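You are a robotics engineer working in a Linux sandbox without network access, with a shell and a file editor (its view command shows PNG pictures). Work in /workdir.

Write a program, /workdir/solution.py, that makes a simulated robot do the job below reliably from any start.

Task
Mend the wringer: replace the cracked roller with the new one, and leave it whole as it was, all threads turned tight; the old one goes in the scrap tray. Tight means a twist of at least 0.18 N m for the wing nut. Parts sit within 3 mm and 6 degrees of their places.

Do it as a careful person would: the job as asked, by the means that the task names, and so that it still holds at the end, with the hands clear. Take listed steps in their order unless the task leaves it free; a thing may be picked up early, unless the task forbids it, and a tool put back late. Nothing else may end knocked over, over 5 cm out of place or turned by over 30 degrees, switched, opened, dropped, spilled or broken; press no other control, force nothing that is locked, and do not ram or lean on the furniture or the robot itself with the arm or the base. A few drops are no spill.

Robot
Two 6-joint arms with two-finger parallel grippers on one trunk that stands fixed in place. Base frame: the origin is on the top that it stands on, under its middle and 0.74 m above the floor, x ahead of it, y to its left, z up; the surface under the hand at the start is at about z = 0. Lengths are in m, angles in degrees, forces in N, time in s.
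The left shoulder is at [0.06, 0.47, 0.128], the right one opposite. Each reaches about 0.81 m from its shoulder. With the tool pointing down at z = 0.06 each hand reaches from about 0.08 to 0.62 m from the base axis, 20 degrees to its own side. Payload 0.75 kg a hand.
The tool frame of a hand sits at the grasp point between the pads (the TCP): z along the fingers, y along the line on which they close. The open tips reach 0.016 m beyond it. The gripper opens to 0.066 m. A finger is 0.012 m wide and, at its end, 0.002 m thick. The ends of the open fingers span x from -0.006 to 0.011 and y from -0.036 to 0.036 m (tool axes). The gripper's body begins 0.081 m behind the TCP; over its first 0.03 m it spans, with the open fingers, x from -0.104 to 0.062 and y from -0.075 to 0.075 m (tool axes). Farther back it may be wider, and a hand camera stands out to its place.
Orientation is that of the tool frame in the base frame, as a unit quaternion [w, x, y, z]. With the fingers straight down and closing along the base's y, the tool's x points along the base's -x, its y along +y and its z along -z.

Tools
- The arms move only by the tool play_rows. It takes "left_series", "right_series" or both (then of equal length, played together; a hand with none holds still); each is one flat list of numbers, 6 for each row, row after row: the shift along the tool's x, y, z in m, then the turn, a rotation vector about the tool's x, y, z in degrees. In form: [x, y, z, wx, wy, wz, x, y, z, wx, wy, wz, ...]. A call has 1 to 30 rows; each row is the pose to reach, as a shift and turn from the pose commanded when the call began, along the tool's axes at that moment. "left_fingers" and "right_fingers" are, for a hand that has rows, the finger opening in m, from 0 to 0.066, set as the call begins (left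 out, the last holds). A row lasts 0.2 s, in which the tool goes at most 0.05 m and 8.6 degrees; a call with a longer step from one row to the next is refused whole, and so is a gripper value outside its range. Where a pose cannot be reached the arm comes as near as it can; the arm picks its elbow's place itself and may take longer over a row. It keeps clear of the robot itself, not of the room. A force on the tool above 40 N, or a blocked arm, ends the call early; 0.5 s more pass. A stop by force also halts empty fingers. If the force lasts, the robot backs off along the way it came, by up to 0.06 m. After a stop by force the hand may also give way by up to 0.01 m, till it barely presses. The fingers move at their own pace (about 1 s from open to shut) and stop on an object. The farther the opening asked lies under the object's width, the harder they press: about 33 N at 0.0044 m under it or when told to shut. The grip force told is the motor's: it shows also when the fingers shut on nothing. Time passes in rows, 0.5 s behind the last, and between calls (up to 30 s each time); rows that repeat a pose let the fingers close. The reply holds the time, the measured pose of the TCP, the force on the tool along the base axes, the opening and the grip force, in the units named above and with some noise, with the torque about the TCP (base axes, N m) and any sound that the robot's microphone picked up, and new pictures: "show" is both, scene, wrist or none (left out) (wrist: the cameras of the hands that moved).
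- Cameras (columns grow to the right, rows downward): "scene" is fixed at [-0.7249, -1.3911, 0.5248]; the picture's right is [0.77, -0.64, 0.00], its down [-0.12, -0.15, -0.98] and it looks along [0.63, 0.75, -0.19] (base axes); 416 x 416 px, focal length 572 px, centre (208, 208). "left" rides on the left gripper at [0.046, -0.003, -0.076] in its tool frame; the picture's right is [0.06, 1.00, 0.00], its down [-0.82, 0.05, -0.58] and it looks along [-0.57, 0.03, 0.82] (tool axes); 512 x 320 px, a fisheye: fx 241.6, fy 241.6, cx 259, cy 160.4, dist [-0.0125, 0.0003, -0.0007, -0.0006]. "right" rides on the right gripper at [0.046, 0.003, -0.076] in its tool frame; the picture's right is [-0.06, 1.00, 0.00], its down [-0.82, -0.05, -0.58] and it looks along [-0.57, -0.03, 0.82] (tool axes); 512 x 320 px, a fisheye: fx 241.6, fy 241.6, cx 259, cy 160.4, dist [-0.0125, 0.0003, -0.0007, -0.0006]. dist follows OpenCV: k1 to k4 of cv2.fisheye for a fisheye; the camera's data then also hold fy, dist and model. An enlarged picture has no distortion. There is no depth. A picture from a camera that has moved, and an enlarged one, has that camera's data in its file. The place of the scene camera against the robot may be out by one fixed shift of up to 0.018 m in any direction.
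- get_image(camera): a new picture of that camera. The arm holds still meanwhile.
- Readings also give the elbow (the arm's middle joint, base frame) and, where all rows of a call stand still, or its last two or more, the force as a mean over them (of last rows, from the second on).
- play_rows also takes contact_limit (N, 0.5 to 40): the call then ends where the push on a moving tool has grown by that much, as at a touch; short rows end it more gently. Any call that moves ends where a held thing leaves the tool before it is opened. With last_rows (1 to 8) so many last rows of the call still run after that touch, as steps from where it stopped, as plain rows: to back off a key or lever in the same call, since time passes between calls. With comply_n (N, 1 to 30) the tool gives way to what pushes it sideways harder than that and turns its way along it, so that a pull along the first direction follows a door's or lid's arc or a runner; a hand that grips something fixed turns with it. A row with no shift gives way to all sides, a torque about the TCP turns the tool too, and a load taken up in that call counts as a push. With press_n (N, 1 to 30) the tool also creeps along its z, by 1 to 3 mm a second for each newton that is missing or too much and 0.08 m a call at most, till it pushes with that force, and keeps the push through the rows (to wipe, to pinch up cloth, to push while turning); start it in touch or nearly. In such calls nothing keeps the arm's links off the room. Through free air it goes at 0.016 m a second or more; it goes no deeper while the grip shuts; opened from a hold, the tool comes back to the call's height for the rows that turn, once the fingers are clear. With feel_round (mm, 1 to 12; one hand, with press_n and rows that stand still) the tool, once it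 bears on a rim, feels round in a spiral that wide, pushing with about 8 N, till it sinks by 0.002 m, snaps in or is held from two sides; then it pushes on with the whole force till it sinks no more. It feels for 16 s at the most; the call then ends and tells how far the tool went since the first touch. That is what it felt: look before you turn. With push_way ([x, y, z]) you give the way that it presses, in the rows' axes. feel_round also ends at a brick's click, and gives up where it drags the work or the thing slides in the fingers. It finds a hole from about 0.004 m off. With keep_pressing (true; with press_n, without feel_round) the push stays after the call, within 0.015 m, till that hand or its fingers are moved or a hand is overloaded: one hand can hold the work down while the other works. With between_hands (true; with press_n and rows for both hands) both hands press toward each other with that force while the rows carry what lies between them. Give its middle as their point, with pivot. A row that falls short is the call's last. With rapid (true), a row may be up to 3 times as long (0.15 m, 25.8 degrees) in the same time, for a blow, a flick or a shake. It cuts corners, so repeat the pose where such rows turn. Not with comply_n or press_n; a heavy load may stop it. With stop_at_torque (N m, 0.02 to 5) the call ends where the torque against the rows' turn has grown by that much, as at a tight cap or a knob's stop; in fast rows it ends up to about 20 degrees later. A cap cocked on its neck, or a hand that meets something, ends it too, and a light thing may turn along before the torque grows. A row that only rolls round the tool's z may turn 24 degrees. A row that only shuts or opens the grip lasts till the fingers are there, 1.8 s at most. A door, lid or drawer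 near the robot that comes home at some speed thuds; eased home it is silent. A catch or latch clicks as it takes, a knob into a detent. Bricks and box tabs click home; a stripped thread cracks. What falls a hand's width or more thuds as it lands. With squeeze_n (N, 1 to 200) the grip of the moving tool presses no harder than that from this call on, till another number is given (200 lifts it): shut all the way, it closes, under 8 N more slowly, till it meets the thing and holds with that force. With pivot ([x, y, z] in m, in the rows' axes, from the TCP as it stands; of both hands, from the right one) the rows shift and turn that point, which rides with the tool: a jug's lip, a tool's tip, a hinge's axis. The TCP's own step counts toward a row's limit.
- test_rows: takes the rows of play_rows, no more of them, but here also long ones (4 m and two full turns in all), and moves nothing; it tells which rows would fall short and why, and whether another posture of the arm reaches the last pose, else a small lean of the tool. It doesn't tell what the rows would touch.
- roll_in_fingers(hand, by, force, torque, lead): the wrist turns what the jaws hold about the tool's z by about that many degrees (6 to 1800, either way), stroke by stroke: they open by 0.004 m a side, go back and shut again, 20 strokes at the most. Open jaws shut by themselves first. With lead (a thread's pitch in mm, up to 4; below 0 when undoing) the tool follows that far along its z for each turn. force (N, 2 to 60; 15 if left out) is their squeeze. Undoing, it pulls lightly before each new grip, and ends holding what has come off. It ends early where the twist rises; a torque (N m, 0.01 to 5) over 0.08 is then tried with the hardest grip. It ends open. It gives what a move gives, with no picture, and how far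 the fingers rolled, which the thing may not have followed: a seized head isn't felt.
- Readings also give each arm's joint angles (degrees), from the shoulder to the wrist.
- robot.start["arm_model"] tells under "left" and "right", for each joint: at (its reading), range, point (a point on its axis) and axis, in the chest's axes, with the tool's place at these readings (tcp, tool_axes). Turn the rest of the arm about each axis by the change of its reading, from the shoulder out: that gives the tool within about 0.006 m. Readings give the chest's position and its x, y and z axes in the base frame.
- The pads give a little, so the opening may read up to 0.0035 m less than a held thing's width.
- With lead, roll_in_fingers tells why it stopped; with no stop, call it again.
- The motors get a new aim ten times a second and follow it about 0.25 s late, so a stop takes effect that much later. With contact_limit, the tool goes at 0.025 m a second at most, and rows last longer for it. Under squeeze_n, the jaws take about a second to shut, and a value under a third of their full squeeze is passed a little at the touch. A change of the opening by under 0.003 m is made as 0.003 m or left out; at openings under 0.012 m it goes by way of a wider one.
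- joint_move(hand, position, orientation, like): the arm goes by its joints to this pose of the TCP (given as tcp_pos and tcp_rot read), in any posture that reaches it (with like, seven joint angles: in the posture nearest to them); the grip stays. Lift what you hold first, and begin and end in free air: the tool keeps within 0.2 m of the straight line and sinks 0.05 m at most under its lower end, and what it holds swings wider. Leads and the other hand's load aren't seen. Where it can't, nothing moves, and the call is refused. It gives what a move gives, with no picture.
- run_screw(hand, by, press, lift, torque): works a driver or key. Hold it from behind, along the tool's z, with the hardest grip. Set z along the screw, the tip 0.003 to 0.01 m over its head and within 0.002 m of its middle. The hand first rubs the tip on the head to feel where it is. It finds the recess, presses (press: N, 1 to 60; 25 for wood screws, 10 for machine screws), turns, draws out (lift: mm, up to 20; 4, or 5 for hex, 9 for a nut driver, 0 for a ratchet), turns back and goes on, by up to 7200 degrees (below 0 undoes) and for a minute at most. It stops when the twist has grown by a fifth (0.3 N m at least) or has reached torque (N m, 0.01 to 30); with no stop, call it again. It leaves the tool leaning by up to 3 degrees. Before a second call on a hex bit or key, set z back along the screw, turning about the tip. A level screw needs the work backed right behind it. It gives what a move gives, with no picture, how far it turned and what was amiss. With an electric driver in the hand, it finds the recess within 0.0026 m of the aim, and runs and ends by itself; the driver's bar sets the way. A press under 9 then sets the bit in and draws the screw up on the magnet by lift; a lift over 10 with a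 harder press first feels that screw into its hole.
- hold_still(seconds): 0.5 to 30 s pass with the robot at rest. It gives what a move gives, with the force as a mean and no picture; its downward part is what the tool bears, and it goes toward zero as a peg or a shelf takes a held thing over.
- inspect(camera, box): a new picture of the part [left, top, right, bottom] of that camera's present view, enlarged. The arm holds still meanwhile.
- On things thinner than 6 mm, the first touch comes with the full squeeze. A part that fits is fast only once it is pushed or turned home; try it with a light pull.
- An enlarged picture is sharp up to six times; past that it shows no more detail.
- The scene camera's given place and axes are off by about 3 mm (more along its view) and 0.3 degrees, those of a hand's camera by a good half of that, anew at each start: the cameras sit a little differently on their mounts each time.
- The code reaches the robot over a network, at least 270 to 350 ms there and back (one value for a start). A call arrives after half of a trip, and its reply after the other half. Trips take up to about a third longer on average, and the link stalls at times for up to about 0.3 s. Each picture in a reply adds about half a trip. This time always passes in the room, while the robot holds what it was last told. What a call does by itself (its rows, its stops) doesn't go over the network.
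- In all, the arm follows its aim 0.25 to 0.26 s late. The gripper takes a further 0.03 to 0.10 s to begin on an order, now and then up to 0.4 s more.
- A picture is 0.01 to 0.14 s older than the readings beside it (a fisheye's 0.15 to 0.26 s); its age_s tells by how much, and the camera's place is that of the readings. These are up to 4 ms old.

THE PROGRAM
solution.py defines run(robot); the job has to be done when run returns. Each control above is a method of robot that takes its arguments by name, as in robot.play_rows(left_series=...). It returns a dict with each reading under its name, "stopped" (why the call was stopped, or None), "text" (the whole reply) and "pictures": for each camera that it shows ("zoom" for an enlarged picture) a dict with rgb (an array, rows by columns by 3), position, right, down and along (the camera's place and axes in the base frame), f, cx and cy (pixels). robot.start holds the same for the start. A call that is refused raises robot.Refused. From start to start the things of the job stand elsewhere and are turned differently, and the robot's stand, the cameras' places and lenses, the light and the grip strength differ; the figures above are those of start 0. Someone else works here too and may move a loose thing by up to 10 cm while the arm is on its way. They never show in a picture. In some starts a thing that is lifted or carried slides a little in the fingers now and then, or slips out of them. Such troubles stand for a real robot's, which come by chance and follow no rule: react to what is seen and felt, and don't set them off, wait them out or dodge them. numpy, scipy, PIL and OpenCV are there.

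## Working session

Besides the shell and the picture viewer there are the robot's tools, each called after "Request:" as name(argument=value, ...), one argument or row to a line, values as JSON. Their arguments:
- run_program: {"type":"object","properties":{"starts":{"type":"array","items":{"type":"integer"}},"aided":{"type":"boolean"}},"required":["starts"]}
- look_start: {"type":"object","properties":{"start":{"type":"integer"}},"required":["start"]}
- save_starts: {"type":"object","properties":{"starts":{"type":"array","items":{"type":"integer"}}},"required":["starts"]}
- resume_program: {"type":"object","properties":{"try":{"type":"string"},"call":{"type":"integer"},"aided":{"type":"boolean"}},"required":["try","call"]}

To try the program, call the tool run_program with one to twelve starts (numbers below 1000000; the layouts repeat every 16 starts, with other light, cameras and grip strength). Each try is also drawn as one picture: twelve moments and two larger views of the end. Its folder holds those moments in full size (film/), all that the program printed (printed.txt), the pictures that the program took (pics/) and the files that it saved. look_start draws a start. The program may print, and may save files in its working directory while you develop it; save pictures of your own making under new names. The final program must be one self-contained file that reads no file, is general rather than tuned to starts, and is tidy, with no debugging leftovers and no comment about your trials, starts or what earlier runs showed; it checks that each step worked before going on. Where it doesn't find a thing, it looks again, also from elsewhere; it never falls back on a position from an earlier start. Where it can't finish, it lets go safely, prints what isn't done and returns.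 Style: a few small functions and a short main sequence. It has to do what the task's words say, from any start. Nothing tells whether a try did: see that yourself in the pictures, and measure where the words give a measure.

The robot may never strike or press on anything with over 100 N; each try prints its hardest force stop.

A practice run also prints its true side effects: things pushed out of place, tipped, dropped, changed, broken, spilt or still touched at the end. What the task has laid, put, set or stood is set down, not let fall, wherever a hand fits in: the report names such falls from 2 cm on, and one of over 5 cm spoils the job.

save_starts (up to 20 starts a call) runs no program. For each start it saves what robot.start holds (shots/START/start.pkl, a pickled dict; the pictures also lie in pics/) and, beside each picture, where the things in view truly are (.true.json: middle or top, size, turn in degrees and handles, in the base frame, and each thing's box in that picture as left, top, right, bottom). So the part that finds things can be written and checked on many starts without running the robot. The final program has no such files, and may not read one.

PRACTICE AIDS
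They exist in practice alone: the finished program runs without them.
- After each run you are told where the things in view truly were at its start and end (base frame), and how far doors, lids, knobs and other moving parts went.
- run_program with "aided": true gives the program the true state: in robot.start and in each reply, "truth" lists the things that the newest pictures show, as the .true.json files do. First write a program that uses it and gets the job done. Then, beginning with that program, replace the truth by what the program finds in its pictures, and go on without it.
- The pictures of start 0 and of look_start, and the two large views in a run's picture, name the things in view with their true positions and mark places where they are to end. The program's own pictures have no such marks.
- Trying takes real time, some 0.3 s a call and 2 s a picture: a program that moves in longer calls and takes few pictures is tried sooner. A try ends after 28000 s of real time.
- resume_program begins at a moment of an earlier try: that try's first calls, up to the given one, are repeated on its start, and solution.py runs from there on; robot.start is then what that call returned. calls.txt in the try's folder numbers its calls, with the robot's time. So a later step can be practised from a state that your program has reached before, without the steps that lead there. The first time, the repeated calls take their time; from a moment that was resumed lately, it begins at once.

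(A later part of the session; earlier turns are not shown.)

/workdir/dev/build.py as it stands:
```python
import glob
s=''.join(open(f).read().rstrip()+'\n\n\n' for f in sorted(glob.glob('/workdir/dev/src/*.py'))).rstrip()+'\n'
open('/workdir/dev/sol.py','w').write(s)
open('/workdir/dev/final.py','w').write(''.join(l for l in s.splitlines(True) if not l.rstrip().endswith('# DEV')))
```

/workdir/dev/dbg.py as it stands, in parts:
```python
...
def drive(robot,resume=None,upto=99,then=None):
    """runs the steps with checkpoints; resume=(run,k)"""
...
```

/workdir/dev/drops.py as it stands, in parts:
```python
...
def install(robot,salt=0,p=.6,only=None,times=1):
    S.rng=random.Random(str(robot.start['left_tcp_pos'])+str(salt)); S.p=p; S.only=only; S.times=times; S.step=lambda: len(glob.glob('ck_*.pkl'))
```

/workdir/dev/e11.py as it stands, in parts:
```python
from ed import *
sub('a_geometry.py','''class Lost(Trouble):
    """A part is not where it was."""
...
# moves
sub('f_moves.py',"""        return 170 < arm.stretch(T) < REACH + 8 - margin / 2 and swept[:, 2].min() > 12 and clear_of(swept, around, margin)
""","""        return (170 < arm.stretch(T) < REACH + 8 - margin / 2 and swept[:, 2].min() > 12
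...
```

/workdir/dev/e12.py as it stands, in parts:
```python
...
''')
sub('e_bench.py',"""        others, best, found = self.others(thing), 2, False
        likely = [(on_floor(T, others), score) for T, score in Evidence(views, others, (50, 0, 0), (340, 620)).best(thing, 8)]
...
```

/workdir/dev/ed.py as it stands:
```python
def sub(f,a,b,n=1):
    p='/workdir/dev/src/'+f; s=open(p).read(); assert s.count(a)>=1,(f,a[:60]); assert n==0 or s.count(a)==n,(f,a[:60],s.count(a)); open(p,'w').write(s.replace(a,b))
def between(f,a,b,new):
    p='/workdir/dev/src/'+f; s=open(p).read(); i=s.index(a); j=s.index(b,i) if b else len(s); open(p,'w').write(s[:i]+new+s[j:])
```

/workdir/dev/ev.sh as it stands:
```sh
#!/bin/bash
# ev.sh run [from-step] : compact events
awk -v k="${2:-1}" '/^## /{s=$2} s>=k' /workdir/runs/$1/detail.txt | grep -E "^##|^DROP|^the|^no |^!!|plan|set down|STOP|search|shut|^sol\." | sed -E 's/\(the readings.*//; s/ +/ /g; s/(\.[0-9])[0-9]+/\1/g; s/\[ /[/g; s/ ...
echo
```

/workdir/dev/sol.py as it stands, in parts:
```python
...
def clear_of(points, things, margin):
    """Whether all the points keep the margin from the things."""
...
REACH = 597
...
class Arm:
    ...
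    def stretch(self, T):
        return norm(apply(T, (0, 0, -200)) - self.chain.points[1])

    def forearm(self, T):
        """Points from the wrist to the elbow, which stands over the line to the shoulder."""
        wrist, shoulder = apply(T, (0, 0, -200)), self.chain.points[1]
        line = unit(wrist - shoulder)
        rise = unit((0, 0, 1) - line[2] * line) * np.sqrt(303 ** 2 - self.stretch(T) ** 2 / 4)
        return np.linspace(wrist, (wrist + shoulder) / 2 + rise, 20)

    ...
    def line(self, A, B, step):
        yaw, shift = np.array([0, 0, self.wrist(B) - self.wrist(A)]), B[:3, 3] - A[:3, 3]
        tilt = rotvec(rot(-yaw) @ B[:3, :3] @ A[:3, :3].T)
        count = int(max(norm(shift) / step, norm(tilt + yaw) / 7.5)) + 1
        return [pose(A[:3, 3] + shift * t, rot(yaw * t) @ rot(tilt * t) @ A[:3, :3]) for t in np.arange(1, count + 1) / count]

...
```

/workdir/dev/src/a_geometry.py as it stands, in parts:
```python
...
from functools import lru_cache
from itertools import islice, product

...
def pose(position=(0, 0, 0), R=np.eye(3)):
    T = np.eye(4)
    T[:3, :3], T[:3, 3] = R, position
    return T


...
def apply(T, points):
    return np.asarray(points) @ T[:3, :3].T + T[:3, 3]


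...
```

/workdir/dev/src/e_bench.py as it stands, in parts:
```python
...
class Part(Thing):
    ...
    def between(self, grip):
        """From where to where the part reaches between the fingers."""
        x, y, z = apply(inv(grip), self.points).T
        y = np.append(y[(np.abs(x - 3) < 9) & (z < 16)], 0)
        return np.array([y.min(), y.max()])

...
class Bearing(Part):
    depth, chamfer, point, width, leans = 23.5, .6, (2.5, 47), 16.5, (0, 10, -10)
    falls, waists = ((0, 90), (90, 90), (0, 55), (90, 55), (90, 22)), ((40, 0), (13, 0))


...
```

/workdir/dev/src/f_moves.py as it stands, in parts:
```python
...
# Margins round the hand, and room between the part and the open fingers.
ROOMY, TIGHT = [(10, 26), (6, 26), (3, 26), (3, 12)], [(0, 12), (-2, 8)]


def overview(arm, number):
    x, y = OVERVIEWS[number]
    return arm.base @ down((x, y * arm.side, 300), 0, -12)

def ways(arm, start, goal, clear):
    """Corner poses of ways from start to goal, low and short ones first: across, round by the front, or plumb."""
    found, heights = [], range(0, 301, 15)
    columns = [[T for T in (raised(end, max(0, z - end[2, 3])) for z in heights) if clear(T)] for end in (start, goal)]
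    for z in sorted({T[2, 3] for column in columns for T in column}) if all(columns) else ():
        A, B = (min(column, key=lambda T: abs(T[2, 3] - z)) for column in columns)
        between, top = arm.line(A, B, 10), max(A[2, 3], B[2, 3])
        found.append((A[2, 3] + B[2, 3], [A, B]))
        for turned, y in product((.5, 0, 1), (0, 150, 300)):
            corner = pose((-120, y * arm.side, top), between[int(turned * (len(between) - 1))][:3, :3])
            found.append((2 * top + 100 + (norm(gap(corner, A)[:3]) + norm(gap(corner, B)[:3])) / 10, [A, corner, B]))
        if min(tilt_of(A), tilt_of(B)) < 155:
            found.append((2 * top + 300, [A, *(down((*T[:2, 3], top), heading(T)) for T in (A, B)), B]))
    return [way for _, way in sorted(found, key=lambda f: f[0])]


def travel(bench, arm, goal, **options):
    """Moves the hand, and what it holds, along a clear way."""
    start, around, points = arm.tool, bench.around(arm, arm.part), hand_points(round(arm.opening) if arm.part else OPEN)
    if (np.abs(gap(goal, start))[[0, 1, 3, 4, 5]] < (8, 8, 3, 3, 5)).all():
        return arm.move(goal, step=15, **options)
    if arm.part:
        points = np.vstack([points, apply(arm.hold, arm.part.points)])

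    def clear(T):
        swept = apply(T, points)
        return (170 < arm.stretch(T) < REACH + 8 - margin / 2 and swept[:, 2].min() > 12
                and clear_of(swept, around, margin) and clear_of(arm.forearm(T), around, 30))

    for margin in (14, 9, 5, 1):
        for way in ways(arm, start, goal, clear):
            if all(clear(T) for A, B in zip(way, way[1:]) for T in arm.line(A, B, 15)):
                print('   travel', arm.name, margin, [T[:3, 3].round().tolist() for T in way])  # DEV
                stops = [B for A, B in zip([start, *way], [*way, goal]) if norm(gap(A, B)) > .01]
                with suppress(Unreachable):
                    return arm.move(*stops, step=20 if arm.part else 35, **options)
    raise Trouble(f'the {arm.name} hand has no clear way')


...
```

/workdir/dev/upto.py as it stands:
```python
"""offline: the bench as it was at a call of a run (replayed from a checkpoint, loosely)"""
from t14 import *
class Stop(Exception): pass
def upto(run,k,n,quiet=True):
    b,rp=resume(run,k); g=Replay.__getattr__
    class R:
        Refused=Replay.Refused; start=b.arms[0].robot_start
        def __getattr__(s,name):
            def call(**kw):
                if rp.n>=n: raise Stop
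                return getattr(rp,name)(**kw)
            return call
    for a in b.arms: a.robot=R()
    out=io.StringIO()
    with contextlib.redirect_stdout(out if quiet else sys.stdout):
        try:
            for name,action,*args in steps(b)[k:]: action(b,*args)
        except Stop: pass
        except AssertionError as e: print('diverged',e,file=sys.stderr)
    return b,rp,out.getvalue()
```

```bash
cd /workdir && awk '/^## /{s=$2} s==9' runs/026_start39/detail.txt | sed -E 's/ +/ /g; s/(\.[0-9])[0-9]+/\1/g; s/\[ /[/g' | cut -c1-140 | head -75; cat dev/tr.py
```

```text
## 9 putting in the right bearing
 plan right bearing right False 6 26 tilt 0 [0. 2. 47.] [-9. 9.]
 travel left 14 [[-0.0, 129.0, 192.0], [-48.0, 436.0, 301.0]]
 travel right 14 [[-50.0, -322.0, 300.0], [121.0, -214.0, 91.0]]
 cal right 2 [0.4 0.1 -1.5 0.0 -0.0 -0. ] 0.5 251
 fit right bearing [-0.4 0.3 0.3 -0. -0.0 -0.0] 0.8 77
 shut right bearing [1.3 0.7 0.9 0.2 -0.2 -0.1] 16.5 [1.1 -0.1 0.1]
 cal right 2 [0.4 0.0 -0.2 -0.1 -0.1 -0.0] 0.4 103
 fit right bearing [0.5 0.3 0.1 0.0 -0.2 0.4] 0.8 108
 fit right bearing [-0.0 0.1 0.6 0.5 -0.0 -0.3] 0.5 295
 travel right 14 [[123.0, -213.0, 255.0], [-0.0, -130.0, 255.0]]
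 cal right 1 [0.2 0.0 0.2 -0.1 0.1 -0.0] 0.7 477
 fit right bearing [-0.0 -0.3 -0.7 -0.7 0.0 0.2] 0.8 106
 fit right bearing [-0.0 0.8 0.5 1.1 0.0 -0.0] 0.6 290
 cal right 1 [-0.0 0.0 -0.5 -0.0 0.0 -0.0] 0.7 433
 fit right bearing [0.1 -1.9 -0.4 -2.2 0.0 1.2] 0.7 108
 fit right bearing [0.0 0.8 0.6 1.2 -0.1 -1.4] 0.4 298
 lower 22.9 [0.5 0.8 -0.2] [2.3 2.5 0. ]
 lower 15.2 [-0.1 2.0 3.9] [0. 1.5 5. ]
 lower 7.6 [-0.2 1.6 11.2] [-5.2 -3.7 11.4]
 set down right bearing [0.4 1.9 18.8 1.1 -0.7 0.0] stretch 454 tilt 0
the right bearing did not go home
!! at call 501
 cal right 1 [0.1 0.0 -0.6 -0.0 0.0 0. ] 0.7 455
 fit right bearing [-0.2 0.9 -0.0 1.0 0.0 -1.1] 0.7 105
 fit right bearing [-0.1 0.2 0.4 0.4 0.2 0.8] 0.6 295
 cal right 1 [-0.0 -0.1 -0.0 -0.0 -0. -0.0] 0.7 402
 fit right bearing [0.5 -0.7 -0.3 -1.0 -0.0 1.2] 0.6 107 0.6 0.6 0.6 0.3 0.4 0.5 0.6 0.3 0.2
 fit right bearing [-0.0 0.0 0.2 0.0 0.0 -0.6] 0.4 296
 lower 22.9 [0.8 0.1 0.2] [-0.4 -2.4 -1.4]
 lower 15.2 [0.2 2.3 4.1] [0.6 1.5 5. ]
 lower 7.6 [0.1 2. 11.2] [-3.8 -4. 10. ]
 set down right bearing [0.9 2.4 18.8 1.2 -0.9 0.2 ] stretch 454 tilt 1
the right bearing did not go home
!! at call 516
 cal right 1 [-0.0 -0.0 -0.4 -0.0 0.1 -0.0] 0.7 460
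 fit right bearing [-0.1 0.8 -0.2 0.5 0.0 -1.2] 0.7 109
 fit right bearing [-0.2 0.4 0.6 0.8 0.1 0.7] 0.6 294
 cal right 1 [-0.0 -0.0 0.1 -0.0 0.0 -0.0] 0.7 421
 fit right bearing [0.0 -1.1 -0.5 -1.2 0.0 1.0] 0.6 108 0.6 0.6 0.6 0.3 0.3 0.5 0.6 0.5 0.2
 fit right bearing [-0.0 0.0 0.6 0.2 0.0 0.1] 0.5 297
 lower 22.9 [1.3 1.1 0.9] [0.5 1.5 -1. ]
 lower 15.2 [-0.3 2.3 3.9 ] [-0.9 1.1 4.3]
 lower 7.6 [-0.3 1.7 10.1] [-4.9 -4.2 8.9]
 set down right bearing [0.1 2.1 17.7 1.2 -0.5 0.1] stretch 454 tilt 1
the right bearing did not go home
!! at call 531
 travel right 14 [[-1.0, -128.0, 255.0], [120.0, -217.0, 255.0]]
 cal right 2 [0.1 0.0 -0.1 -0.2 -0.0 -0.0] 0.4 108
 fit right bearing [0.0 0.3 0.3 0.5 -0.1 -0.1] 0.7 110
 fit right bearing [0.0 0.3 0.9 0.8 -0.0 0.1 ] 0.6 299
 lower 0.0 [-0.5 0.5 0.3] [-2.4 -1.7 -1.8]
 lower -3.0 [1.1 1.5 3.4] [-1.8 -0.9 0.3]
 lower -5.0 [1.6 1.8 5.3] [-2.6 -2.1 5.4]
 set down right bearing [2.1 2.1 0.3 0.4 -0.7 0.0] stretch 438 tilt 2
 cal right 2 [0.4 0.0 -0.2 -0.1 -0.0 -0.0] 0.5 221
 fit right bearing [0.1 -0.1 -0.2 0.0 -0.0 0.2] 0.8 79
 travel right 14 [[122.0, -214.0, 88.0], [122.0, -218.0, 200.0]]
 cal right 2 [0. 0. 0. 0. 0. 0.] 0.0 0
 travel right 14 [[124.0, -218.0, 199.0], [122.0, -218.0, 200.0]]
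 cal right 1 [0.8 0.3 -0.0 -0.1 0.2 0.0] 0.7 244
 fit pressure bar [0. 0. -0. 0. 0. -0.] 0.0 0
 fit cracked roller [-0.0 1.4 -0.0 -0. 0. -0.0] 0.7 85
 fit thing [0.2 -1.1 -0.0 0.0 0.0 0.0] 0.9 191
 fit scrap tray [0.1 1.1 -0.0 0. -0. -1.1] 0.7 119
 fit thing [-0. -0. 0. -0. 0. 0.] 0.0 0
 fit pressure bar [-0.1 -0.2 0.0 -0. 0. 0. ] 0.9 60
 fit cracked roller [0. -0. 0. 0. 0. 0.] 0.0 0
 fit thing [-1.3 1.0 0. -0.0 -0. 0.1] 0.7 122
 fit scrap tray [0.4 1.2 0. -0.0 0. 0.6 ] 0.9 71
 fit thing [0.1 -0.0 -0.0 -0. 0. 0.0] 0.9 44
 try [122.2 -217.9 -0.2] [-0. -0. 1.] 0 0.9 36.5 [(48, 1.0), (54, 0.8)]
 try [122. -216. 0.] [0. 0. 1.] 5 0.9 35.4 [(48, 0.9), (54, 0.8)]
 try [122. -216. 0.] [0. 0. 1.] -80 0.8 10.3 [(55, 0.5), (54, 0.6)]
 try [112.1 -217.7 12. ] [1. -0.0 0. ] -5 0.7 5.3 [(55, 0.6), (59, 0.4)]
"""tr.py RUN a b word: truth of things (world frame) in calls a..b"""
import sys,numpy as np
from rec import load
np.set_printoptions(precision=1,suppress=True,linewidth=200)
L=load(sys.argv[1],False); a,b=int(sys.argv[2]),int(sys.argv[3])
w=[t for e in L[:1] for t in e['r']['truth'] if t['name']=='wringer']
o=np.array(w[0]['centre'])*(1,1,0) if w else np.zeros(3)
last=None
for e in L:
    if a<=e['n']<=b and e['r'].get('pictures'):
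        s=' | '.join(f"{t['name']} {(np.array(t['centre'])-o)*1000} yaw {t['yaw']} tilt {t.get('tilt')}" for t in e['r'].get('truth',[]) if sys.argv[4] in t['name'])
        if s!=last: print(e['n'],e['kw'].get('camera'),s)
        last=s
```

```bash
cd /workdir && bash dev/ev.sh 026_start34 12 | cut -c1-150 | head -24; bash dev/ev.sh 026_start48 5 | cut -c1-150 | head -24; bash dev/ev.sh 026_start60 7 | cut -c1-150 | head -8;  cd dev; python3 tr.py 026_start34 560 720 nut | cut -c1-200 | uniq -f2 | tail -12
```

```text
## 12 screwing on the nut
 plan nut right False 3 26 tilt 0 [0. 1. 17.] [-9. 9.]
the nut is not where it was @679
 search nut 31.5 [-79.4 -76.2 -0.0] [-0. -0. 1.] 7.6
 search nut 33.3 [-78.7 -75.6 -0.0] [-0. -0. 1.] 7.1
no hand can move the nut @687 @687 @687
 plan nut right True 10 26 tilt 15 [-5. 0. 19.] [-23. 23.]
 shut nut [-0.8 -1.5 -0.2 -0.4 0.2 -0.0] 44.5 [-1. -1.7 1. ]
 set down nut [1.2 1.7 -2.1 0.4 -0.5 0.2] stretch 235 tilt 15
 search nut 41.4 [-118.8 -159.5 0.0] [0. -0. 1.] -0.5
 plan nut right False 3 26 tilt 0 [0. 1. 17.] [-9. 9.]
 shut nut [0.1 0.0 -0.1 -0.0 0.1 0.2] 16.9 [-1.5 0.2 -0.7]
 set down nut [-0.5 -0.1 1.1 0.5 -0.5 -0.0] stretch 431 tilt 0
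 STOP stopped in row 5 (hand): the torque grew by the amount asked; the commanded pose is now the measured one
 STOP stopped in row 4 (hand): the torque grew by the amount asked; the commanded pose is now the measured one
## 13 checking the work

## 5 taking out the bearing
 plan bearing right False 6 26 tilt 0 [0. 2. 47.] [-9. 9.]
 shut bearing [-0.5 -0.2 -0.0 -0.1 0. -0.0] 16.5 [0.2 -0.2 -0.1]
 STOP stopped in row 28 (hand): the held thing left the tool; the commanded pose is now the measured one
the bearing has slipped out of the fingers @321
 search bearing 35.4 [131.6 -189.2 9.9 ] [0.9 -0.2 0.0] 100.4
no hand can move the bearing @325
 plan bearing right True 6 26 tilt 0 [0. 6. 10.] [-12. 12.]
 shut bearing [-0.5 0.5 1.4 -0.0 -0.0 -0.0] 22.7 [-3.2 -2.1 0.1]
 set down bearing [3.5 0.0 -1.3 0.0 -0.8 0.2] stretch 315 tilt 2
 search bearing 34.9 [49.0 -441.2 9.9] [0.5 -0.8 0.0] 47.1
 plan bearing right True 10 26 tilt 45 [0. 3. 47.] [-9. 9.]
 shut bearing [0.6 0.3 0.8 0.0 -0.3 -0.0] 16.5 [-0.7 0.6 1.2]
 set down bearing [1.1 0.4 0.0 0.2 -0.3 -0.1] stretch 440 tilt 45
 search bearing 31.2 [100.1 -219.2 -0.3] [0. -0. 1.] -144.6
## 6 scrapping the cracked roller
 search scrap tray 216.6 [50.5 -331.4 -1.5] [0. 0.0 1. ] -89.9
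 plan cracked roller False 6 26 tilt 0 [0. 1. 3.] [-23. 23.]
 shut cracked roller [1.1 -0.3 0.2 -0.1 -0.2 -0.1] 45.1 [0.6 -1. 0.6]
 set down cracked roller [2.6 0.9 2.1 0.1 -0.7 0.1] stretch 340 tilt 0
 search scrap tray 222.4 [51.1 -331.5 -1.1 ] [0. 0.0 1. ] -89.8
## 7 putting in the new roller
 plan new roller False 10 26 tilt 14 [0. 1. 3.] [-23. 23.]

## 7 putting in the new roller
 plan new roller False 10 26 tilt 14 [0. -23. 3.] [-23. 23.]
 shut new roller [-0.6 0.4 -1.4 0.1 0.1 -0.0] 44.4 [-0.7 -0.9 0.6]
the new roller cannot be made out in the hand @410
 set down new roller [0.7 -0.2 0.8 0.1 -0.5 -0.0] stretch 567 tilt 15
## 8 putting in the bearing
 plan bearing left False 6 26 tilt 0 [0. -2. 47.] [-9. 9.]
630 left wing nut [310.  50. 187.] yaw -131.0 tilt 0 | wing nut [ 192. -270.   11.] yaw -90.0 tilt 0
636 left wing nut [310.  50. 187.] yaw 49.0 tilt 0 | wing nut [ 192. -270.   11.] yaw -90.0 tilt 0
642 left wing nut [310.  50. 186.] yaw -130.0 tilt 0 | wing nut [ 192. -270.   11.] yaw -90.0 tilt 0
648 left wing nut [310.  50. 185.] yaw 51.0 tilt 0 | wing nut [ 192. -270.   11.] yaw -90.0 tilt 0
654 left wing nut [310.  50. 185.] yaw -129.0 tilt 0 | wing nut [ 192. -270.   11.] yaw -90.0 tilt 0
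662 left wing nut [310.  50. 184.] yaw 52.0 tilt 0 | wing nut [ 192. -270.   11.] yaw -90.0 tilt 0
669 left wing nut [310.  50. 184.] yaw 36.0 tilt 0 | wing nut [ 192. -270.   11.] yaw -90.0 tilt 0
679 right wing nut [310.  50. 184.] yaw 31.0 tilt 0 | wing nut [ 231. -186.   11.] yaw -83.0 tilt 0
695 right wing nut [310.  50. 184.] yaw 31.0 tilt 0 | wing nut [ 224. -188.   38.] yaw -83.0 tilt 1
698 right wing nut [310.  50. 184.] yaw 31.0 tilt 0 | wing nut [ 190. -271.   26.] yaw -90.0 tilt 0
708 right wing nut [310.  50. 184.] yaw 31.0 tilt 0 | wing nut [ 192. -269.   11.] yaw -90.0 tilt 0
720 right wing nut [310.  50. 184.] yaw 31.0 tilt 0 | wing nut [ 192. -269.   24.] yaw -90.0 tilt 0
```

```bash
cd /workdir/dev && cat > e13.py <<'E'
from ed import *
sub('a_geometry.py','from itertools import islice, product','from itertools import islice, product, takewhile')
sub('e_bench.py','23.5, .6, (2.5, 47)','23.5, 1.3, (2.5, 47)')
sub('f_moves.py','''ROOMY, TIGHT = [(10, 26), (6, 26), (3, 26), (3, 12)], [(0, 12), (-2, 8)]
''','''ROOMY, TIGHT = [(10, 26), (6, 26), (3, 26), (3, 12)], [(0, 12), (-2, 8)]
# The directions in which the hand may rise from the two ends of a way.
UP = (0, 0, 1)
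SLANTS = [(UP, UP), *(pair for x, y in product((0, .7, -.7), repeat=2) if x or y for pair in (((x, y, 1), UP), (UP, (x, y, 1))))]
''')
between('f_moves.py','def ways(','    for z in sorted({','''def ways(arm, columns):
    """Corner poses of ways between two columns of poses, low and short ones first: across, round by the front, or plumb."""
    found = []
''')
between('f_moves.py','    def clear(T):\n        swept',"                print('   travel'",'''    def clear(T):
        swept = apply(T, points)
        return (170 < arm.stretch(T) < REACH + 8 - margin / 2 and swept[:, 2].min() > 12
                and clear_of(swept, around, margin) and clear_of(arm.forearm(T), around, 30))

    def column(end, slant):
        apart = [thing for thing in around if clear_of(apply(end, points), [thing], -3 if slant != UP else 3)]
        poses = (pose(np.multiply(slant, max(0, z - end[2, 3]))) @ end for z in range(0, 301, 15))
        return list(filter(clear, takewhile(lambda T: clear_of(apply(T, points), apart, -3), poses)))

    for slants, margin in product(SLANTS, (14, 9, 5, 1)):
        for way in ways(arm, list(map(column, (start, goal), slants))):
            if all(clear(T) for A, B in zip(way, way[1:]) for T in arm.line(A, B, 15)):
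''')
sub('f_moves.py',"print('   travel', arm.name, margin,","print('   travel', arm.name, margin, slants if slants != (UP, UP) else '',")
E
python3 e13.py && python3 build.py && cat > t44.py <<'E'
from upto import *
b,rp,out=upto('026_start63',6,442); print(rp.n); print(out[-500:])
E
time timeout 500 python3 t44.py 2>&1 | tail -6
```

```text
   fit cracked roller [-1.86 -0.12 -0.81  0.23 -0.07 -0.31] 0.84 173
   shut cracked roller [ 0.46 -0.68  1.81  0.19  0.   -0.24] 45.0 [1.1 3.7 5.1]
   cal right 2 [ 0.8  -0.46 -0.73 -0.23  0.12 -0.08] 0.47 90
   fit cracked roller [ 0.09  0.34  0.21 -0.08  0.03  0.13] 0.72 242
   travel right 14 ((0, -0.7, 1), (0, 0, 1)) [[-161.0, -125.0, 240.0], [51.0, -331.0, 240.0]]

real	0m45.855s
user	0m53.583s
sys	0m0.701s
```

```bash
cd /workdir/dev && python3 - <<'E'
from ed import *
sub('f_moves.py',"[thing], -3 if slant != UP else 3)]","[thing], -3)]")
E
python3 build.py && cp sol.py old/sol27.py && (timeout 300 python3 mock.py q 2 5 11 > /tmp/mA.txt 2>&1 &  timeout 300 python3 mock.py q 4 14 15 > /tmp/mB.txt 2>&1; wait); cat /tmp/mA.txt /tmp/mB.txt | cut -c1-200; cat > ../solution.py <<'E'
import sys; sys.path.insert(0,'/workdir/dev')
from dbg import *
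import drops
def run(robot):
    drops.install(robot,2,.3)
    drive(robot)
E
```

```text
===== 2 30s robot 812 s
===== 5 27s robot 803 s
===== 11 30s robot 805 s
===== 4 26s robot 806 s
===== 14 25s robot 797 s
===== 15 35s robot 810 s
```

Request:
run_program(
  starts=[64,65,66,68,69,70,72,75,76,77,78,79],
  aided=true,
)

```text
start 64: the program ran to its end; ended at 1628 s after 685 calls; force stops 0; side effects: none; picture: runs/027_start64/film.png
truly, at the start (base frame, m): new roller middle [0.311, 0.174, 0.028], turned 35.0 degrees; pressure bar middle [0.31, -0.06, 0.165], turned -90.0 degrees; sprung bearing middle [0.31, 0.071, 0.13], turned -90.0 degrees; sprung bearing middle [0.31, -0.192, 0.13], turned -90.0 degrees; wing nut middle [0.31, 0.1, 0.184], turned -90.0 degrees; wing nut middle [0.31, -0.22, 0.184], turned -90.0 degrees; cracked roller middle [0.31, -0.06, 0.102], turned -90.0 degrees; scrap top [0.36, -0.39, 0.004], turned -90.0 degrees; wringer handwheel middle [0.31, -0.09, 0.057], turned to 0.0 degrees (shut 0.0, open 360.0); roller cradle middle [0.379, 0.241, 0.021], turned 1.0 degrees; wringer leaflet middle [0.587, -0.032, 0.133], turned -95.0 degrees; scrap tray middle [0.36, -0.39, 0.015], turned -90.0 degrees
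truly, at the end (base frame, m): new roller middle [0.31, -0.061, 0.102], turned 90.0 degrees; pressure bar middle [0.151, -0.12, 0.008], turned -90.0 degrees; sprung bearing middle [0.152, -0.112, 0.026], turned 134.0 degrees; wing nut middle [0.17, 0.217, 0.011], turned -90.0 degrees; wing nut middle [0.291, -0.518, 0.011], turned 89.0 degrees; cracked roller middle [0.36, -0.389, 0.027], turned -180.0 degrees; roller cradle middle [0.378, 0.241, 0.021], turned 1.0 degrees; scrap tray middle [0.36, -0.39, 0.015], turned -90.0 degrees
truly, parts that move: wringer handwheel turns from 0 (shut) to 360 (open) degrees: 0 at the start, -20.2 to 0 on the way, -20.2 at the end
reached step 9 calls 685 real 1661 s cpu 275
the left hand was stopped on its way @ 530 | the new roller did not go home @ 551 | DROP right bearing at [   3. -137.  163.] call 622 | the right bearing has slipped out of the fingers @ 625 | the right bearing is not where it was @ 635 | Traceback (most recent call last): | sol.Lost: the right bearing is not where it was | During handling of the above exception, another exception occurred: | Traceback (most recent call last): | sol.Trouble: the right bearing is nowhere to be seen

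start 65: the program ran to its end; ended at 1704 s after 849 calls; force stops 0; side effects: none; picture: runs/027_start65/film.png
truly, at the start (base frame, m): new roller middle [0.244, 0.158, 0.023], turned -180.0 degrees; pressure bar middle [0.31, -0.06, 0.165], turned -90.0 degrees; sprung bearing middle [0.31, 0.071, 0.13], turned -90.0 degrees; sprung bearing middle [0.31, -0.192, 0.13], turned -90.0 degrees; wing nut middle [0.31, 0.1, 0.184], turned -90.0 degrees; wing nut middle [0.31, -0.22, 0.184], turned -90.0 degrees; cracked roller middle [0.31, -0.06, 0.102], turned -90.0 degrees; scrap top [0.36, -0.39, 0.004], turned -90.0 degrees; wringer handwheel middle [0.31, -0.09, 0.057], turned to 0.0 degrees (shut 0.0, open 360.0); wringer leaflet middle [0.573, -0.055, 0.133], turned -93.0 degrees; roller cradle middle [0.35, 0.24, 0.021], turned 0.0 degrees; scrap tray middle [0.36, -0.39, 0.015], turned -90.0 degrees
truly, at the end (base frame, m): new roller middle [0.311, -0.061, 0.102], turned 90.0 degrees; pressure bar middle [0.31, -0.059, 0.165], turned -90.0 degrees; sprung bearing middle [0.31, 0.072, 0.13], turned -91.0 degrees; sprung bearing middle [0.31, -0.191, 0.13], turned -89.0 degrees; wing nut middle [0.31, 0.1, 0.184], turned -136.0 degrees; wing nut middle [0.31, -0.22, 0.184], turned 133.0 degrees; cracked roller middle [0.363, -0.388, 0.027], turned -180.0 degrees; scrap top [0.361, -0.39, 0.004], turned -90.0 degrees; scrap tray middle [0.361, -0.39, 0.015], turned -90.0 degrees; roller cradle middle [0.35, 0.24, 0.021], turned 0.0 degrees; wringer handwheel middle [0.31, -0.09, 0.057], turned to 0.0 degrees (shut 0.0, open 360.0)
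truly, parts that move: wringer handwheel turns from 0 (shut) to 360 (open) degrees: 0 at the start, 0 to 0 on the way, 0 at the end
reached step 14 calls 849 real 1577 s cpu 111
DROP left bearing at [  0. 132. 104.] call 281 | the left hand was stopped on its way @ 283 | the right bearing did not go home @ 481 | the right bearing did not go home @ 496 | the right bearing cannot be made out in the hand @ 499

start 66: the program ran to its end; ended at 2060 s after 930 calls; force stops 2, the hardest at 40 N; side effects: none; picture: runs/027_start66/film.png
truly, at the start (base frame, m): new roller middle [0.285, 0.117, 0.028], turned -135.0 degrees; pressure bar middle [0.31, -0.11, 0.165], turned -90.0 degrees; sprung bearing middle [0.31, 0.022, 0.13], turned -90.0 degrees; sprung bearing middle [0.31, -0.242, 0.13], turned -90.0 degrees; wing nut middle [0.31, 0.05, 0.184], turned -90.0 degrees; wing nut middle [0.31, -0.27, 0.184], turned -90.0 degrees; cracked roller middle [0.31, -0.11, 0.102], turned -90.0 degrees; scrap top [0.36, -0.44, 0.004], turned -90.0 degrees; wringer handwheel middle [0.31, -0.14, 0.057], turned to 0.0 degrees (shut 0.0, open 360.0); wringer leaflet middle [0.535, -0.097, 0.133], turned -84.0 degrees; scrap tray middle [0.36, -0.44, 0.015], turned -90.0 degrees; roller cradle middle [0.317, 0.201, 0.021], turned 6.0 degrees
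truly, at the end (base frame, m): new roller middle [0.31, -0.112, 0.102], turned -90.0 degrees; pressure bar middle [0.311, -0.111, 0.165], turned -90.0 degrees; sprung bearing middle [0.31, 0.021, 0.13], turned 90.0 degrees; sprung bearing middle [0.309, -0.241, 0.13], turned -90.0 degrees; wing nut middle [0.31, 0.05, 0.184], turned 35.0 degrees; wing nut middle [0.31, -0.27, 0.184], turned -60.0 degrees; cracked roller middle [0.367, -0.439, 0.027], turned 180.0 degrees; scrap top [0.36, -0.44, 0.004], turned -90.0 degrees; scrap tray middle [0.36, -0.44, 0.015], turned -90.0 degrees; roller cradle middle [0.317, 0.201, 0.021], turned 6.0 degrees; wringer handwheel middle [0.31, -0.14, 0.057], turned to 0.0 degrees (shut 0.0, open 360.0); wringer leaflet middle [0.535, -0.097, 0.133], turned -84.0 degrees
truly, parts that move: wringer handwheel turns from 0 (shut) to 360 (open) degrees: 0 at the start, 0 to 0 on the way, 0 at the end
reached step 14 calls 930 real 2017 s cpu 253
the left hand was stopped on its way @ 509 | the left hand has nowhere to put the left bearing @ 509 | the left bearing has slipped out of the fingers @ 511 | no hand can move the left bearing @ 516 | the left bearing is not where it was @ 519 | no hand can move the left bearing @ 524 | the left bearing did not stay where it was put @ 548

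start 68: the program ran to its end; ended at 1810 s after 907 calls; force stops 0; side effects: none; picture: runs/027_start68/film.png
truly, at the start (base frame, m): new roller middle [0.14, 0.133, 0.023], turned 45.0 degrees; pressure bar middle [0.26, -0.01, 0.165], turned -90.0 degrees; sprung bearing middle [0.26, 0.122, 0.13], turned -90.0 degrees; sprung bearing middle [0.26, -0.142, 0.13], turned -90.0 degrees; wing nut middle [0.26, 0.15, 0.184], turned -90.0 degrees; wing nut middle [0.26, -0.17, 0.184], turned -90.0 degrees; cracked roller middle [0.26, -0.01, 0.102], turned -90.0 degrees; scrap top [0.31, -0.34, 0.004], turned -90.0 degrees; wringer handwheel middle [0.26, -0.04, 0.057], turned to 0.0 degrees (shut 0.0, open 360.0); wringer leaflet middle [0.508, 0.092, 0.133], turned -79.0 degrees; scrap tray middle [0.31, -0.34, 0.015], turned -90.0 degrees; roller cradle middle [0.195, 0.255, 0.021], turned 15.0 degrees
truly, at the end (base frame, m): new roller middle [0.26, -0.01, 0.102], turned -90.0 degrees; pressure bar middle [0.261, -0.01, 0.165], turned -90.0 degrees; sprung bearing middle [0.26, 0.122, 0.13], turned -90.0 degrees; sprung bearing middle [0.26, -0.141, 0.13], turned -90.0 degrees; wing nut middle [0.26, 0.15, 0.184], turned 45.0 degrees; wing nut middle [0.26, -0.17, 0.184], turned 143.0 degrees; cracked roller middle [0.314, -0.34, 0.027], turned 0.0 degrees; scrap top [0.31, -0.34, 0.004], turned -90.0 degrees; scrap tray middle [0.31, -0.34, 0.015], turned -90.0 degrees; roller cradle middle [0.195, 0.256, 0.021], turned 15.0 degrees; wringer handwheel middle [0.26, -0.04, 0.057], turned to 0.0 degrees (shut 0.0, open 360.0); wringer leaflet middle [0.508, 0.092, 0.133], turned -79.0 degrees
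truly, parts that move: wringer handwheel turns from 0 (shut) to 360 (open) degrees: 0 at the start, 0 to 0 on the way, 0 at the end
reached step 14 calls 907 real 1670 s cpu 129
the right hand was stopped on its way @ 260 | the right wing nut did not stay where it was put @ 270 | DROP cracked roller at [  52. -331.  104.] call 378 | the cracked roller has slipped out of the fingers @ 381 | DROP left wing nut at [  2. 356. 208.] call 598 | the left wing nut has slipped out of the fingers @ 601 | the left wing nut did not go home @ 631 | the right wing nut did not go home @ 777

start 69: the program ran to its end; ended at 1976 s after 896 calls; force stops 0; side effects: none; picture: runs/027_start69/film.png
truly, at the start (base frame, m): new roller middle [0.396, 0.15, 0.028], turned -86.0 degrees; pressure bar middle [0.31, -0.06, 0.165], turned -90.0 degrees; wing nut middle [0.31, 0.1, 0.184], turned -90.0 degrees; wing nut middle [0.31, -0.22, 0.184], turned -90.0 degrees; cracked roller middle [0.31, -0.06, 0.102], turned -90.0 degrees; scrap top [0.36, -0.39, 0.004], turned -90.0 degrees; wringer handwheel middle [0.31, -0.09, 0.057], turned to 0.0 degrees (shut 0.0, open 360.0); wringer leaflet middle [0.53, -0.088, 0.133], turned -85.0 degrees; scrap tray middle [0.36, -0.39, 0.015], turned -90.0 degrees; roller cradle middle [0.35, 0.24, 0.021], turned 0.0 degrees
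truly, at the end (base frame, m): new roller middle [0.311, -0.063, 0.102], turned -90.0 degrees; pressure bar middle [0.309, -0.06, 0.165], turned -90.0 degrees; sprung bearing middle [0.309, 0.072, 0.13], turned 90.0 degrees; sprung bearing middle [0.309, -0.191, 0.13], turned -90.0 degrees; wing nut middle [0.31, 0.1, 0.184], turned -139.0 degrees; wing nut middle [0.31, -0.22, 0.184], turned 136.0 degrees; cracked roller middle [0.362, -0.389, 0.027], turned -180.0 degrees; scrap top [0.361, -0.39, 0.004], turned -90.0 degrees; scrap tray middle [0.361, -0.39, 0.015], turned -90.0 degrees; roller cradle middle [0.351, 0.24, 0.021], turned 0.0 degrees; wringer handwheel middle [0.31, -0.09, 0.057], turned to 0.0 degrees (shut 0.0, open 360.0)
truly, parts that move: wringer handwheel turns from 0 (shut) to 360 (open) degrees: 0 at the start, 0 to 0 on the way, 0 at the end
reached step 14 calls 896 real 1876 s cpu 153
DROP left bearing at [ -2. 132. 160.] call 457 | the left bearing has slipped out of the fingers @ 460 | the left bearing is not where it was @ 466 | the left bearing did not stay where it was put @ 498 | the left bearing did not stay where it was put @ 525

start 70: the program ran to its end; ended at 2095 s after 967 calls; force stops 0; side effects: none; picture: runs/027_start70/film.png
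truly, at the start (base frame, m): new roller middle [0.228, 0.06, 0.023], turned 83.0 degrees; pressure bar middle [0.31, -0.06, 0.165], turned -90.0 degrees; wing nut middle [0.31, 0.1, 0.184], turned -90.0 degrees; wing nut middle [0.31, -0.22, 0.184], turned -90.0 degrees; cracked roller middle [0.31, -0.06, 0.102], turned -90.0 degrees; scrap top [0.36, -0.39, 0.004], turned -90.0 degrees; wringer handwheel middle [0.31, -0.09, 0.057], turned to 0.0 degrees (shut 0.0, open 360.0); wringer leaflet middle [0.586, -0.103, 0.133], turned -95.0 degrees; scrap tray middle [0.36, -0.39, 0.015], turned -90.0 degrees; roller cradle middle [0.35, 0.24, 0.021], turned 0.0 degrees
truly, at the end (base frame, m): new roller middle [0.31, -0.06, 0.102], turned 90.0 degrees; pressure bar middle [0.311, -0.061, 0.165], turned -90.0 degrees; sprung bearing middle [0.31, 0.071, 0.13], turned -90.0 degrees; sprung bearing middle [0.31, -0.192, 0.13], turned -90.0 degrees; wing nut middle [0.31, 0.1, 0.184], turned -143.0 degrees; wing nut middle [0.31, -0.22, 0.184], turned -66.0 degrees; cracked roller middle [0.361, -0.388, 0.027], turned -180.0 degrees; scrap top [0.36, -0.39, 0.004], turned -90.0 degrees; scrap tray middle [0.36, -0.39, 0.015], turned -90.0 degrees; roller cradle middle [0.35, 0.24, 0.021], turned 0.0 degrees; wringer handwheel middle [0.31, -0.09, 0.057], turned to 0.0 degrees (shut 0.0, open 360.0)
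truly, parts that move: wringer handwheel turns from 0 (shut) to 360 (open) degrees: 0 at the start, 0 to 0 on the way, 0 at the end
reached step 14 calls 967 real 1945 s cpu 191
DROP left bearing at [ -1. 131. 177.] call 461 | the left bearing has slipped out of the fingers @ 464 | no hand can move the left bearing @ 468 | DROP right bearing at [   0. -130.  158.] call 570 | the right bearing has slipped out of the fingers @ 573 | no hand can move the right bearing @ 577

start 72: the program ran to its end; ended at 2219 s after 1018 calls; force stops 0; side effects: none; picture: runs/027_start72/film.png
truly, at the start (base frame, m): new roller middle [0.224, 0.183, 0.031], turned -129.0 degrees; pressure bar middle [0.31, -0.06, 0.165], turned -90.0 degrees; sprung bearing middle [0.31, 0.071, 0.13], turned -90.0 degrees; sprung bearing middle [0.31, -0.192, 0.13], turned -90.0 degrees; wing nut middle [0.31, 0.1, 0.184], turned -90.0 degrees; wing nut middle [0.31, -0.22, 0.184], turned -90.0 degrees; cracked roller middle [0.31, -0.06, 0.102], turned -90.0 degrees; scrap top [0.36, -0.39, 0.004], turned -90.0 degrees; wringer handwheel middle [0.31, -0.09, 0.057], turned to 0.0 degrees (shut 0.0, open 360.0); wringer leaflet middle [0.576, -0.046, 0.133], turned -96.0 degrees; roller cradle middle [0.263, 0.212, 0.021], turned -5.0 degrees; scrap tray middle [0.36, -0.39, 0.015], turned -90.0 degrees
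truly, at the end (base frame, m): new roller middle [0.31, -0.06, 0.102], turned 90.0 degrees; pressure bar middle [0.311, -0.061, 0.165], turned -90.0 degrees; sprung bearing middle [0.31, 0.072, 0.13], turned -92.0 degrees; wing nut middle [0.31, 0.1, 0.184], turned 49.0 degrees; wing nut middle [0.31, -0.22, 0.184], turned -65.0 degrees; cracked roller middle [0.363, -0.388, 0.027], turned 0.0 degrees; scrap top [0.361, -0.389, 0.004], turned -90.0 degrees; scrap tray middle [0.361, -0.389, 0.015], turned -90.0 degrees; roller cradle middle [0.256, 0.217, 0.021], turned -6.0 degrees; wringer handwheel middle [0.31, -0.09, 0.057], turned to 0.0 degrees (shut 0.0, open 360.0)
truly, parts that move: wringer handwheel turns from 0 (shut) to 360 (open) degrees: 0 at the start, 0 to 0 on the way, 0 at the end
reached step 14 calls 1018 real 2061 s cpu 205
DROP left bearing at [  1. 131. 121.] call 434 | the left hand was stopped on its way @ 436 | DROP right bearing at [-179. -179.   54.] call 461 | the right bearing has slipped out of the fingers @ 464 | DROP new roller at [-75. 207. 230.] call 574 | the new roller has slipped out of the fingers @ 577 | DROP right wing nut at [-118. -198.   -1.] call 875 | the right hand was stopped on its way @ 877 | the thread did not take the right wing nut @ 895

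start 75: the program ran to its end; ended at 1946 s after 923 calls; force stops 0; side effects: none; picture: runs/027_start75/film.png
truly, at the start (base frame, m): new roller middle [0.226, 0.201, 0.031], turned -33.0 degrees; pressure bar middle [0.31, -0.11, 0.165], turned -90.0 degrees; sprung bearing middle [0.31, 0.021, 0.13], turned -90.0 degrees; sprung bearing middle [0.31, -0.242, 0.13], turned -90.0 degrees; wing nut middle [0.31, 0.05, 0.184], turned -90.0 degrees; wing nut middle [0.31, -0.27, 0.184], turned -90.0 degrees; cracked roller middle [0.31, -0.11, 0.102], turned -90.0 degrees; scrap top [0.36, -0.44, 0.004], turned -90.0 degrees; wringer handwheel middle [0.31, -0.14, 0.057], turned to 0.0 degrees (shut 0.0, open 360.0); wringer leaflet middle [0.492, -0.12, 0.133], turned -91.0 degrees; scrap tray middle [0.36, -0.44, 0.015], turned -90.0 degrees; roller cradle middle [0.28, 0.219, 0.021], turned 11.0 degrees
truly, at the end (base frame, m): new roller middle [0.311, -0.109, 0.102], turned -90.0 degrees; pressure bar middle [0.31, -0.11, 0.165], turned -90.0 degrees; sprung bearing middle [0.309, 0.021, 0.13], turned -90.0 degrees; sprung bearing middle [0.309, -0.241, 0.13], turned -90.0 degrees; wing nut middle [0.31, 0.05, 0.184], turned 41.0 degrees; wing nut middle [0.31, -0.27, 0.184], turned 126.0 degrees; cracked roller middle [0.363, -0.438, 0.027], turned 180.0 degrees; scrap top [0.36, -0.44, 0.004], turned -90.0 degrees; scrap tray middle [0.36, -0.44, 0.015], turned -90.0 degrees; roller cradle middle [0.28, 0.22, 0.021], turned 10.0 degrees; wringer handwheel middle [0.31, -0.14, 0.057], turned to 0.0 degrees (shut 0.0, open 360.0); wringer leaflet middle [0.492, -0.12, 0.133], turned -91.0 degrees
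truly, parts that move: wringer handwheel turns from 0 (shut) to 360 (open) degrees: 0 at the start, 0 to 0 on the way, 0 at the end
reached step 14 calls 923 real 1751 s cpu 127
DROP new roller at [ -3.  -3. 142.] call 422 | the new roller has slipped out of the fingers @ 425 | DROP left bearing at [-79. 418. 150.] call 496 | the left bearing has slipped out of the fingers @ 499 | the thread did not take the left wing nut @ 662

start 76: the program ran to its end; ended at 2311 s after 1045 calls; force stops 0; side effects: none; picture: runs/027_start76/film.png
truly, at the start (base frame, m): new roller middle [0.204, 0.224, 0.031], turned -15.0 degrees; pressure bar middle [0.31, -0.06, 0.165], turned -90.0 degrees; sprung bearing middle [0.31, 0.071, 0.13], turned -90.0 degrees; sprung bearing middle [0.31, -0.192, 0.13], turned -90.0 degrees; wing nut middle [0.31, 0.1, 0.184], turned -90.0 degrees; wing nut middle [0.31, -0.22, 0.184], turned -90.0 degrees; cracked roller middle [0.31, -0.06, 0.102], turned -90.0 degrees; scrap top [0.36, -0.39, 0.004], turned -90.0 degrees; wringer handwheel middle [0.31, -0.09, 0.057], turned to 0.0 degrees (shut 0.0, open 360.0); roller cradle middle [0.259, 0.221, 0.021], turned 10.0 degrees; wringer leaflet middle [0.512, -0.072, 0.133], turned -83.0 degrees; scrap tray middle [0.36, -0.39, 0.015], turned -90.0 degrees
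truly, at the end (base frame, m): new roller middle [0.311, -0.059, 0.102], turned -90.0 degrees; pressure bar middle [0.31, -0.059, 0.165], turned -90.0 degrees; sprung bearing middle [0.31, 0.072, 0.13], turned 90.0 degrees; sprung bearing middle [0.31, -0.192, 0.13], turned -90.0 degrees; wing nut middle [0.31, 0.1, 0.184], turned -134.0 degrees; wing nut middle [0.31, -0.22, 0.184], turned 132.0 degrees; cracked roller middle [0.363, -0.388, 0.027], turned -180.0 degrees; scrap top [0.36, -0.39, 0.004], turned -90.0 degrees; scrap tray middle [0.36, -0.39, 0.015], turned -90.0 degrees; roller cradle middle [0.258, 0.222, 0.021], turned 10.0 degrees; wringer handwheel middle [0.31, -0.09, 0.057], turned to 0.0 degrees (shut 0.0, open 360.0); wringer leaflet middle [0.512, -0.072, 0.133], turned -83.0 degrees
truly, parts that move: wringer handwheel turns from 0 (shut) to 360 (open) degrees: 0 at the start, 0 to 0 on the way, 0 at the end
reached step 14 calls 1045 real 2178 s cpu 273
!! at call 637 | no hand can move the right bearing @ 637 | no hand can move the right bearing @ 637 | no hand can move the right bearing @ 637 | no hand can move the right bearing @ 637 | the right bearing did not stay where it was put @ 664 | DROP pressure bar at [-123.    0.  153.] call 734 | the pressure bar has slipped out of the fingers @ 737

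start 77: the program ran to its end; ended at 1892 s after 906 calls; force stops 0; side effects: none; picture: runs/027_start77/film.png
truly, at the start (base frame, m): new roller middle [0.268, 0.16, 0.023], turned 4.0 degrees; pressure bar middle [0.31, -0.06, 0.165], turned -90.0 degrees; sprung bearing middle [0.31, 0.071, 0.13], turned -90.0 degrees; sprung bearing middle [0.31, -0.192, 0.13], turned -90.0 degrees; wing nut middle [0.31, 0.1, 0.184], turned -90.0 degrees; wing nut middle [0.31, -0.22, 0.184], turned -90.0 degrees; cracked roller middle [0.31, -0.06, 0.102], turned -90.0 degrees; scrap top [0.36, -0.39, 0.004], turned -90.0 degrees; wringer handwheel middle [0.31, -0.09, 0.057], turned to 0.0 degrees (shut 0.0, open 360.0); wringer leaflet middle [0.528, -0.101, 0.133], turned -95.0 degrees; scrap tray middle [0.36, -0.39, 0.015], turned -90.0 degrees; roller cradle middle [0.336, 0.234, 0.021], turned -7.0 degrees
truly, at the end (base frame, m): new roller middle [0.31, -0.061, 0.102], turned -90.0 degrees; pressure bar middle [0.31, -0.061, 0.165], turned -90.0 degrees; sprung bearing middle [0.31, 0.071, 0.13], turned -90.0 degrees; sprung bearing middle [0.31, -0.191, 0.13], turned -90.0 degrees; wing nut middle [0.31, 0.1, 0.184], turned 31.0 degrees; wing nut middle [0.31, -0.22, 0.184], turned -47.0 degrees; cracked roller middle [0.363, -0.388, 0.027], turned -180.0 degrees; scrap top [0.361, -0.39, 0.004], turned -90.0 degrees; scrap tray middle [0.361, -0.39, 0.015], turned -90.0 degrees; roller cradle middle [0.336, 0.234, 0.021], turned -7.0 degrees; wringer handwheel middle [0.31, -0.09, 0.057], turned to 0.0 degrees (shut 0.0, open 360.0); wringer leaflet middle [0.528, -0.101, 0.133], turned -95.0 degrees
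truly, parts that move: wringer handwheel turns from 0 (shut) to 360 (open) degrees: 0 at the start, 0 to 0 on the way, 0 at the end
reached step 14 calls 906 real 1736 s cpu 136
!! at call 482 | DROP right bearing at [  -2. -130.  177.] call 516 | the right bearing has slipped out of the fingers @ 519 | no hand can move the right bearing @ 523 | DROP pressure bar at [-120.  -40.   11.] call 563 | the right hand was stopped on its way @ 565 | the pressure bar has slipped out of the fingers @ 567 | DROP left wing nut at [-198.  296.   15.] call 635 | the left wing nut has slipped out of the fingers @ 638

start 78: the program ran to its end; ended at 1931 s after 960 calls; force stops 0; side effects: none; picture: runs/027_start78/film.png
truly, at the start (base frame, m): new roller middle [0.2, 0.159, 0.027], turned -141.0 degrees; pressure bar middle [0.31, -0.01, 0.165], turned -90.0 degrees; sprung bearing middle [0.31, 0.121, 0.13], turned -90.0 degrees; sprung bearing middle [0.31, -0.142, 0.13], turned -90.0 degrees; wing nut middle [0.31, 0.15, 0.184], turned -90.0 degrees; wing nut middle [0.31, -0.17, 0.184], turned -90.0 degrees; cracked roller middle [0.31, -0.01, 0.102], turned -90.0 degrees; scrap top [0.36, -0.34, 0.004], turned -90.0 degrees; wringer handwheel middle [0.31, -0.04, 0.057], turned to 0.0 degrees (shut 0.0, open 360.0); roller cradle middle [0.249, 0.254, 0.021], turned 5.0 degrees; wringer leaflet middle [0.565, -0.018, 0.133], turned -103.0 degrees; scrap tray middle [0.36, -0.34, 0.015], turned -90.0 degrees
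truly, at the end (base frame, m): new roller middle [0.311, -0.011, 0.102], turned 90.0 degrees; pressure bar middle [0.311, -0.009, 0.165], turned -90.0 degrees; sprung bearing middle [0.309, 0.122, 0.13], turned -90.0 degrees; sprung bearing middle [0.309, -0.142, 0.13], turned -90.0 degrees; wing nut middle [0.31, 0.15, 0.184], turned 26.0 degrees; wing nut middle [0.31, -0.17, 0.184], turned -45.0 degrees; cracked roller middle [0.363, -0.334, 0.027], turned 0.0 degrees; scrap top [0.36, -0.339, 0.004], turned -90.0 degrees; scrap tray middle [0.36, -0.339, 0.015], turned -90.0 degrees; roller cradle middle [0.249, 0.254, 0.021], turned 5.0 degrees; wringer handwheel middle [0.31, -0.04, 0.057], turned to 0.0 degrees (shut 0.0, open 360.0)
truly, parts that move: wringer handwheel turns from 0 (shut) to 360 (open) degrees: 0 at the start, 0 to 0 on the way, 0 at the end
reached step 14 calls 960 real 1789 s cpu 141
the new roller has slipped out of the fingers @ 418 | DROP pressure bar at [  3.  -6. 222.] call 550 | the pressure bar has slipped out of the fingers @ 553 | no hand can move the pressure bar @ 594 | DROP left wing nut at [-61. 359. 112.] call 644 | the left wing nut has slipped out of the fingers @ 647 | the left wing nut did not go home @ 707

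start 79: the program ran to its end; ended at 1750 s after 836 calls; force stops 0; side effects: none; picture: runs/027_start79/film.png
truly, at the start (base frame, m): new roller middle [0.137, 0.283, 0.031], turned 33.0 degrees; pressure bar middle [0.26, 0.09, 0.165], turned -90.0 degrees; wing nut middle [0.26, 0.25, 0.184], turned -90.0 degrees; wing nut middle [0.26, -0.07, 0.184], turned -90.0 degrees; cracked roller middle [0.26, 0.09, 0.102], turned -90.0 degrees; scrap top [0.31, -0.24, 0.004], turned -90.0 degrees; roller cradle middle [0.199, 0.312, 0.021], turned 2.0 degrees; scrap tray middle [0.31, -0.24, 0.015], turned -90.0 degrees; wringer handwheel middle [0.26, 0.06, 0.057], turned to 0.0 degrees (shut 0.0, open 360.0); wringer leaflet middle [0.482, 0.083, 0.133], turned -91.0 degrees
truly, at the end (base frame, m): new roller middle [0.259, 0.09, 0.102], turned -90.0 degrees; pressure bar middle [0.261, 0.09, 0.165], turned -90.0 degrees; sprung bearing middle [0.261, -0.042, 0.13], turned -90.0 degrees; wing nut middle [0.26, 0.25, 0.184], turned 47.0 degrees; wing nut middle [0.26, -0.07, 0.184], turned 137.0 degrees; cracked roller middle [0.311, -0.237, 0.027], turned 180.0 degrees; scrap top [0.31, -0.24, 0.004], turned -90.0 degrees; roller cradle middle [0.199, 0.312, 0.021], turned 2.0 degrees; scrap tray middle [0.31, -0.24, 0.015], turned -90.0 degrees; wringer handwheel middle [0.26, 0.06, 0.057], turned to 0.0 degrees (shut 0.0, open 360.0); wringer leaflet middle [0.482, 0.083, 0.133], turned -91.0 degrees
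truly, parts that move: wringer handwheel turns from 0 (shut) to 360 (open) degrees: 0 at the start, 0 to 0 on the way, 0 at the end
reached step 14 calls 836 real 1597 s cpu 124
DROP right wing nut at [  -1. -164.  208.] call 249 | the right wing nut has slipped out of the fingers @ 252 | no hand can move the right wing nut @ 261 | DROP right bearing at [-118. -222.    5.] call 498 | the right hand was stopped on its way @ 500 | the right bearing did not go home @ 515
```

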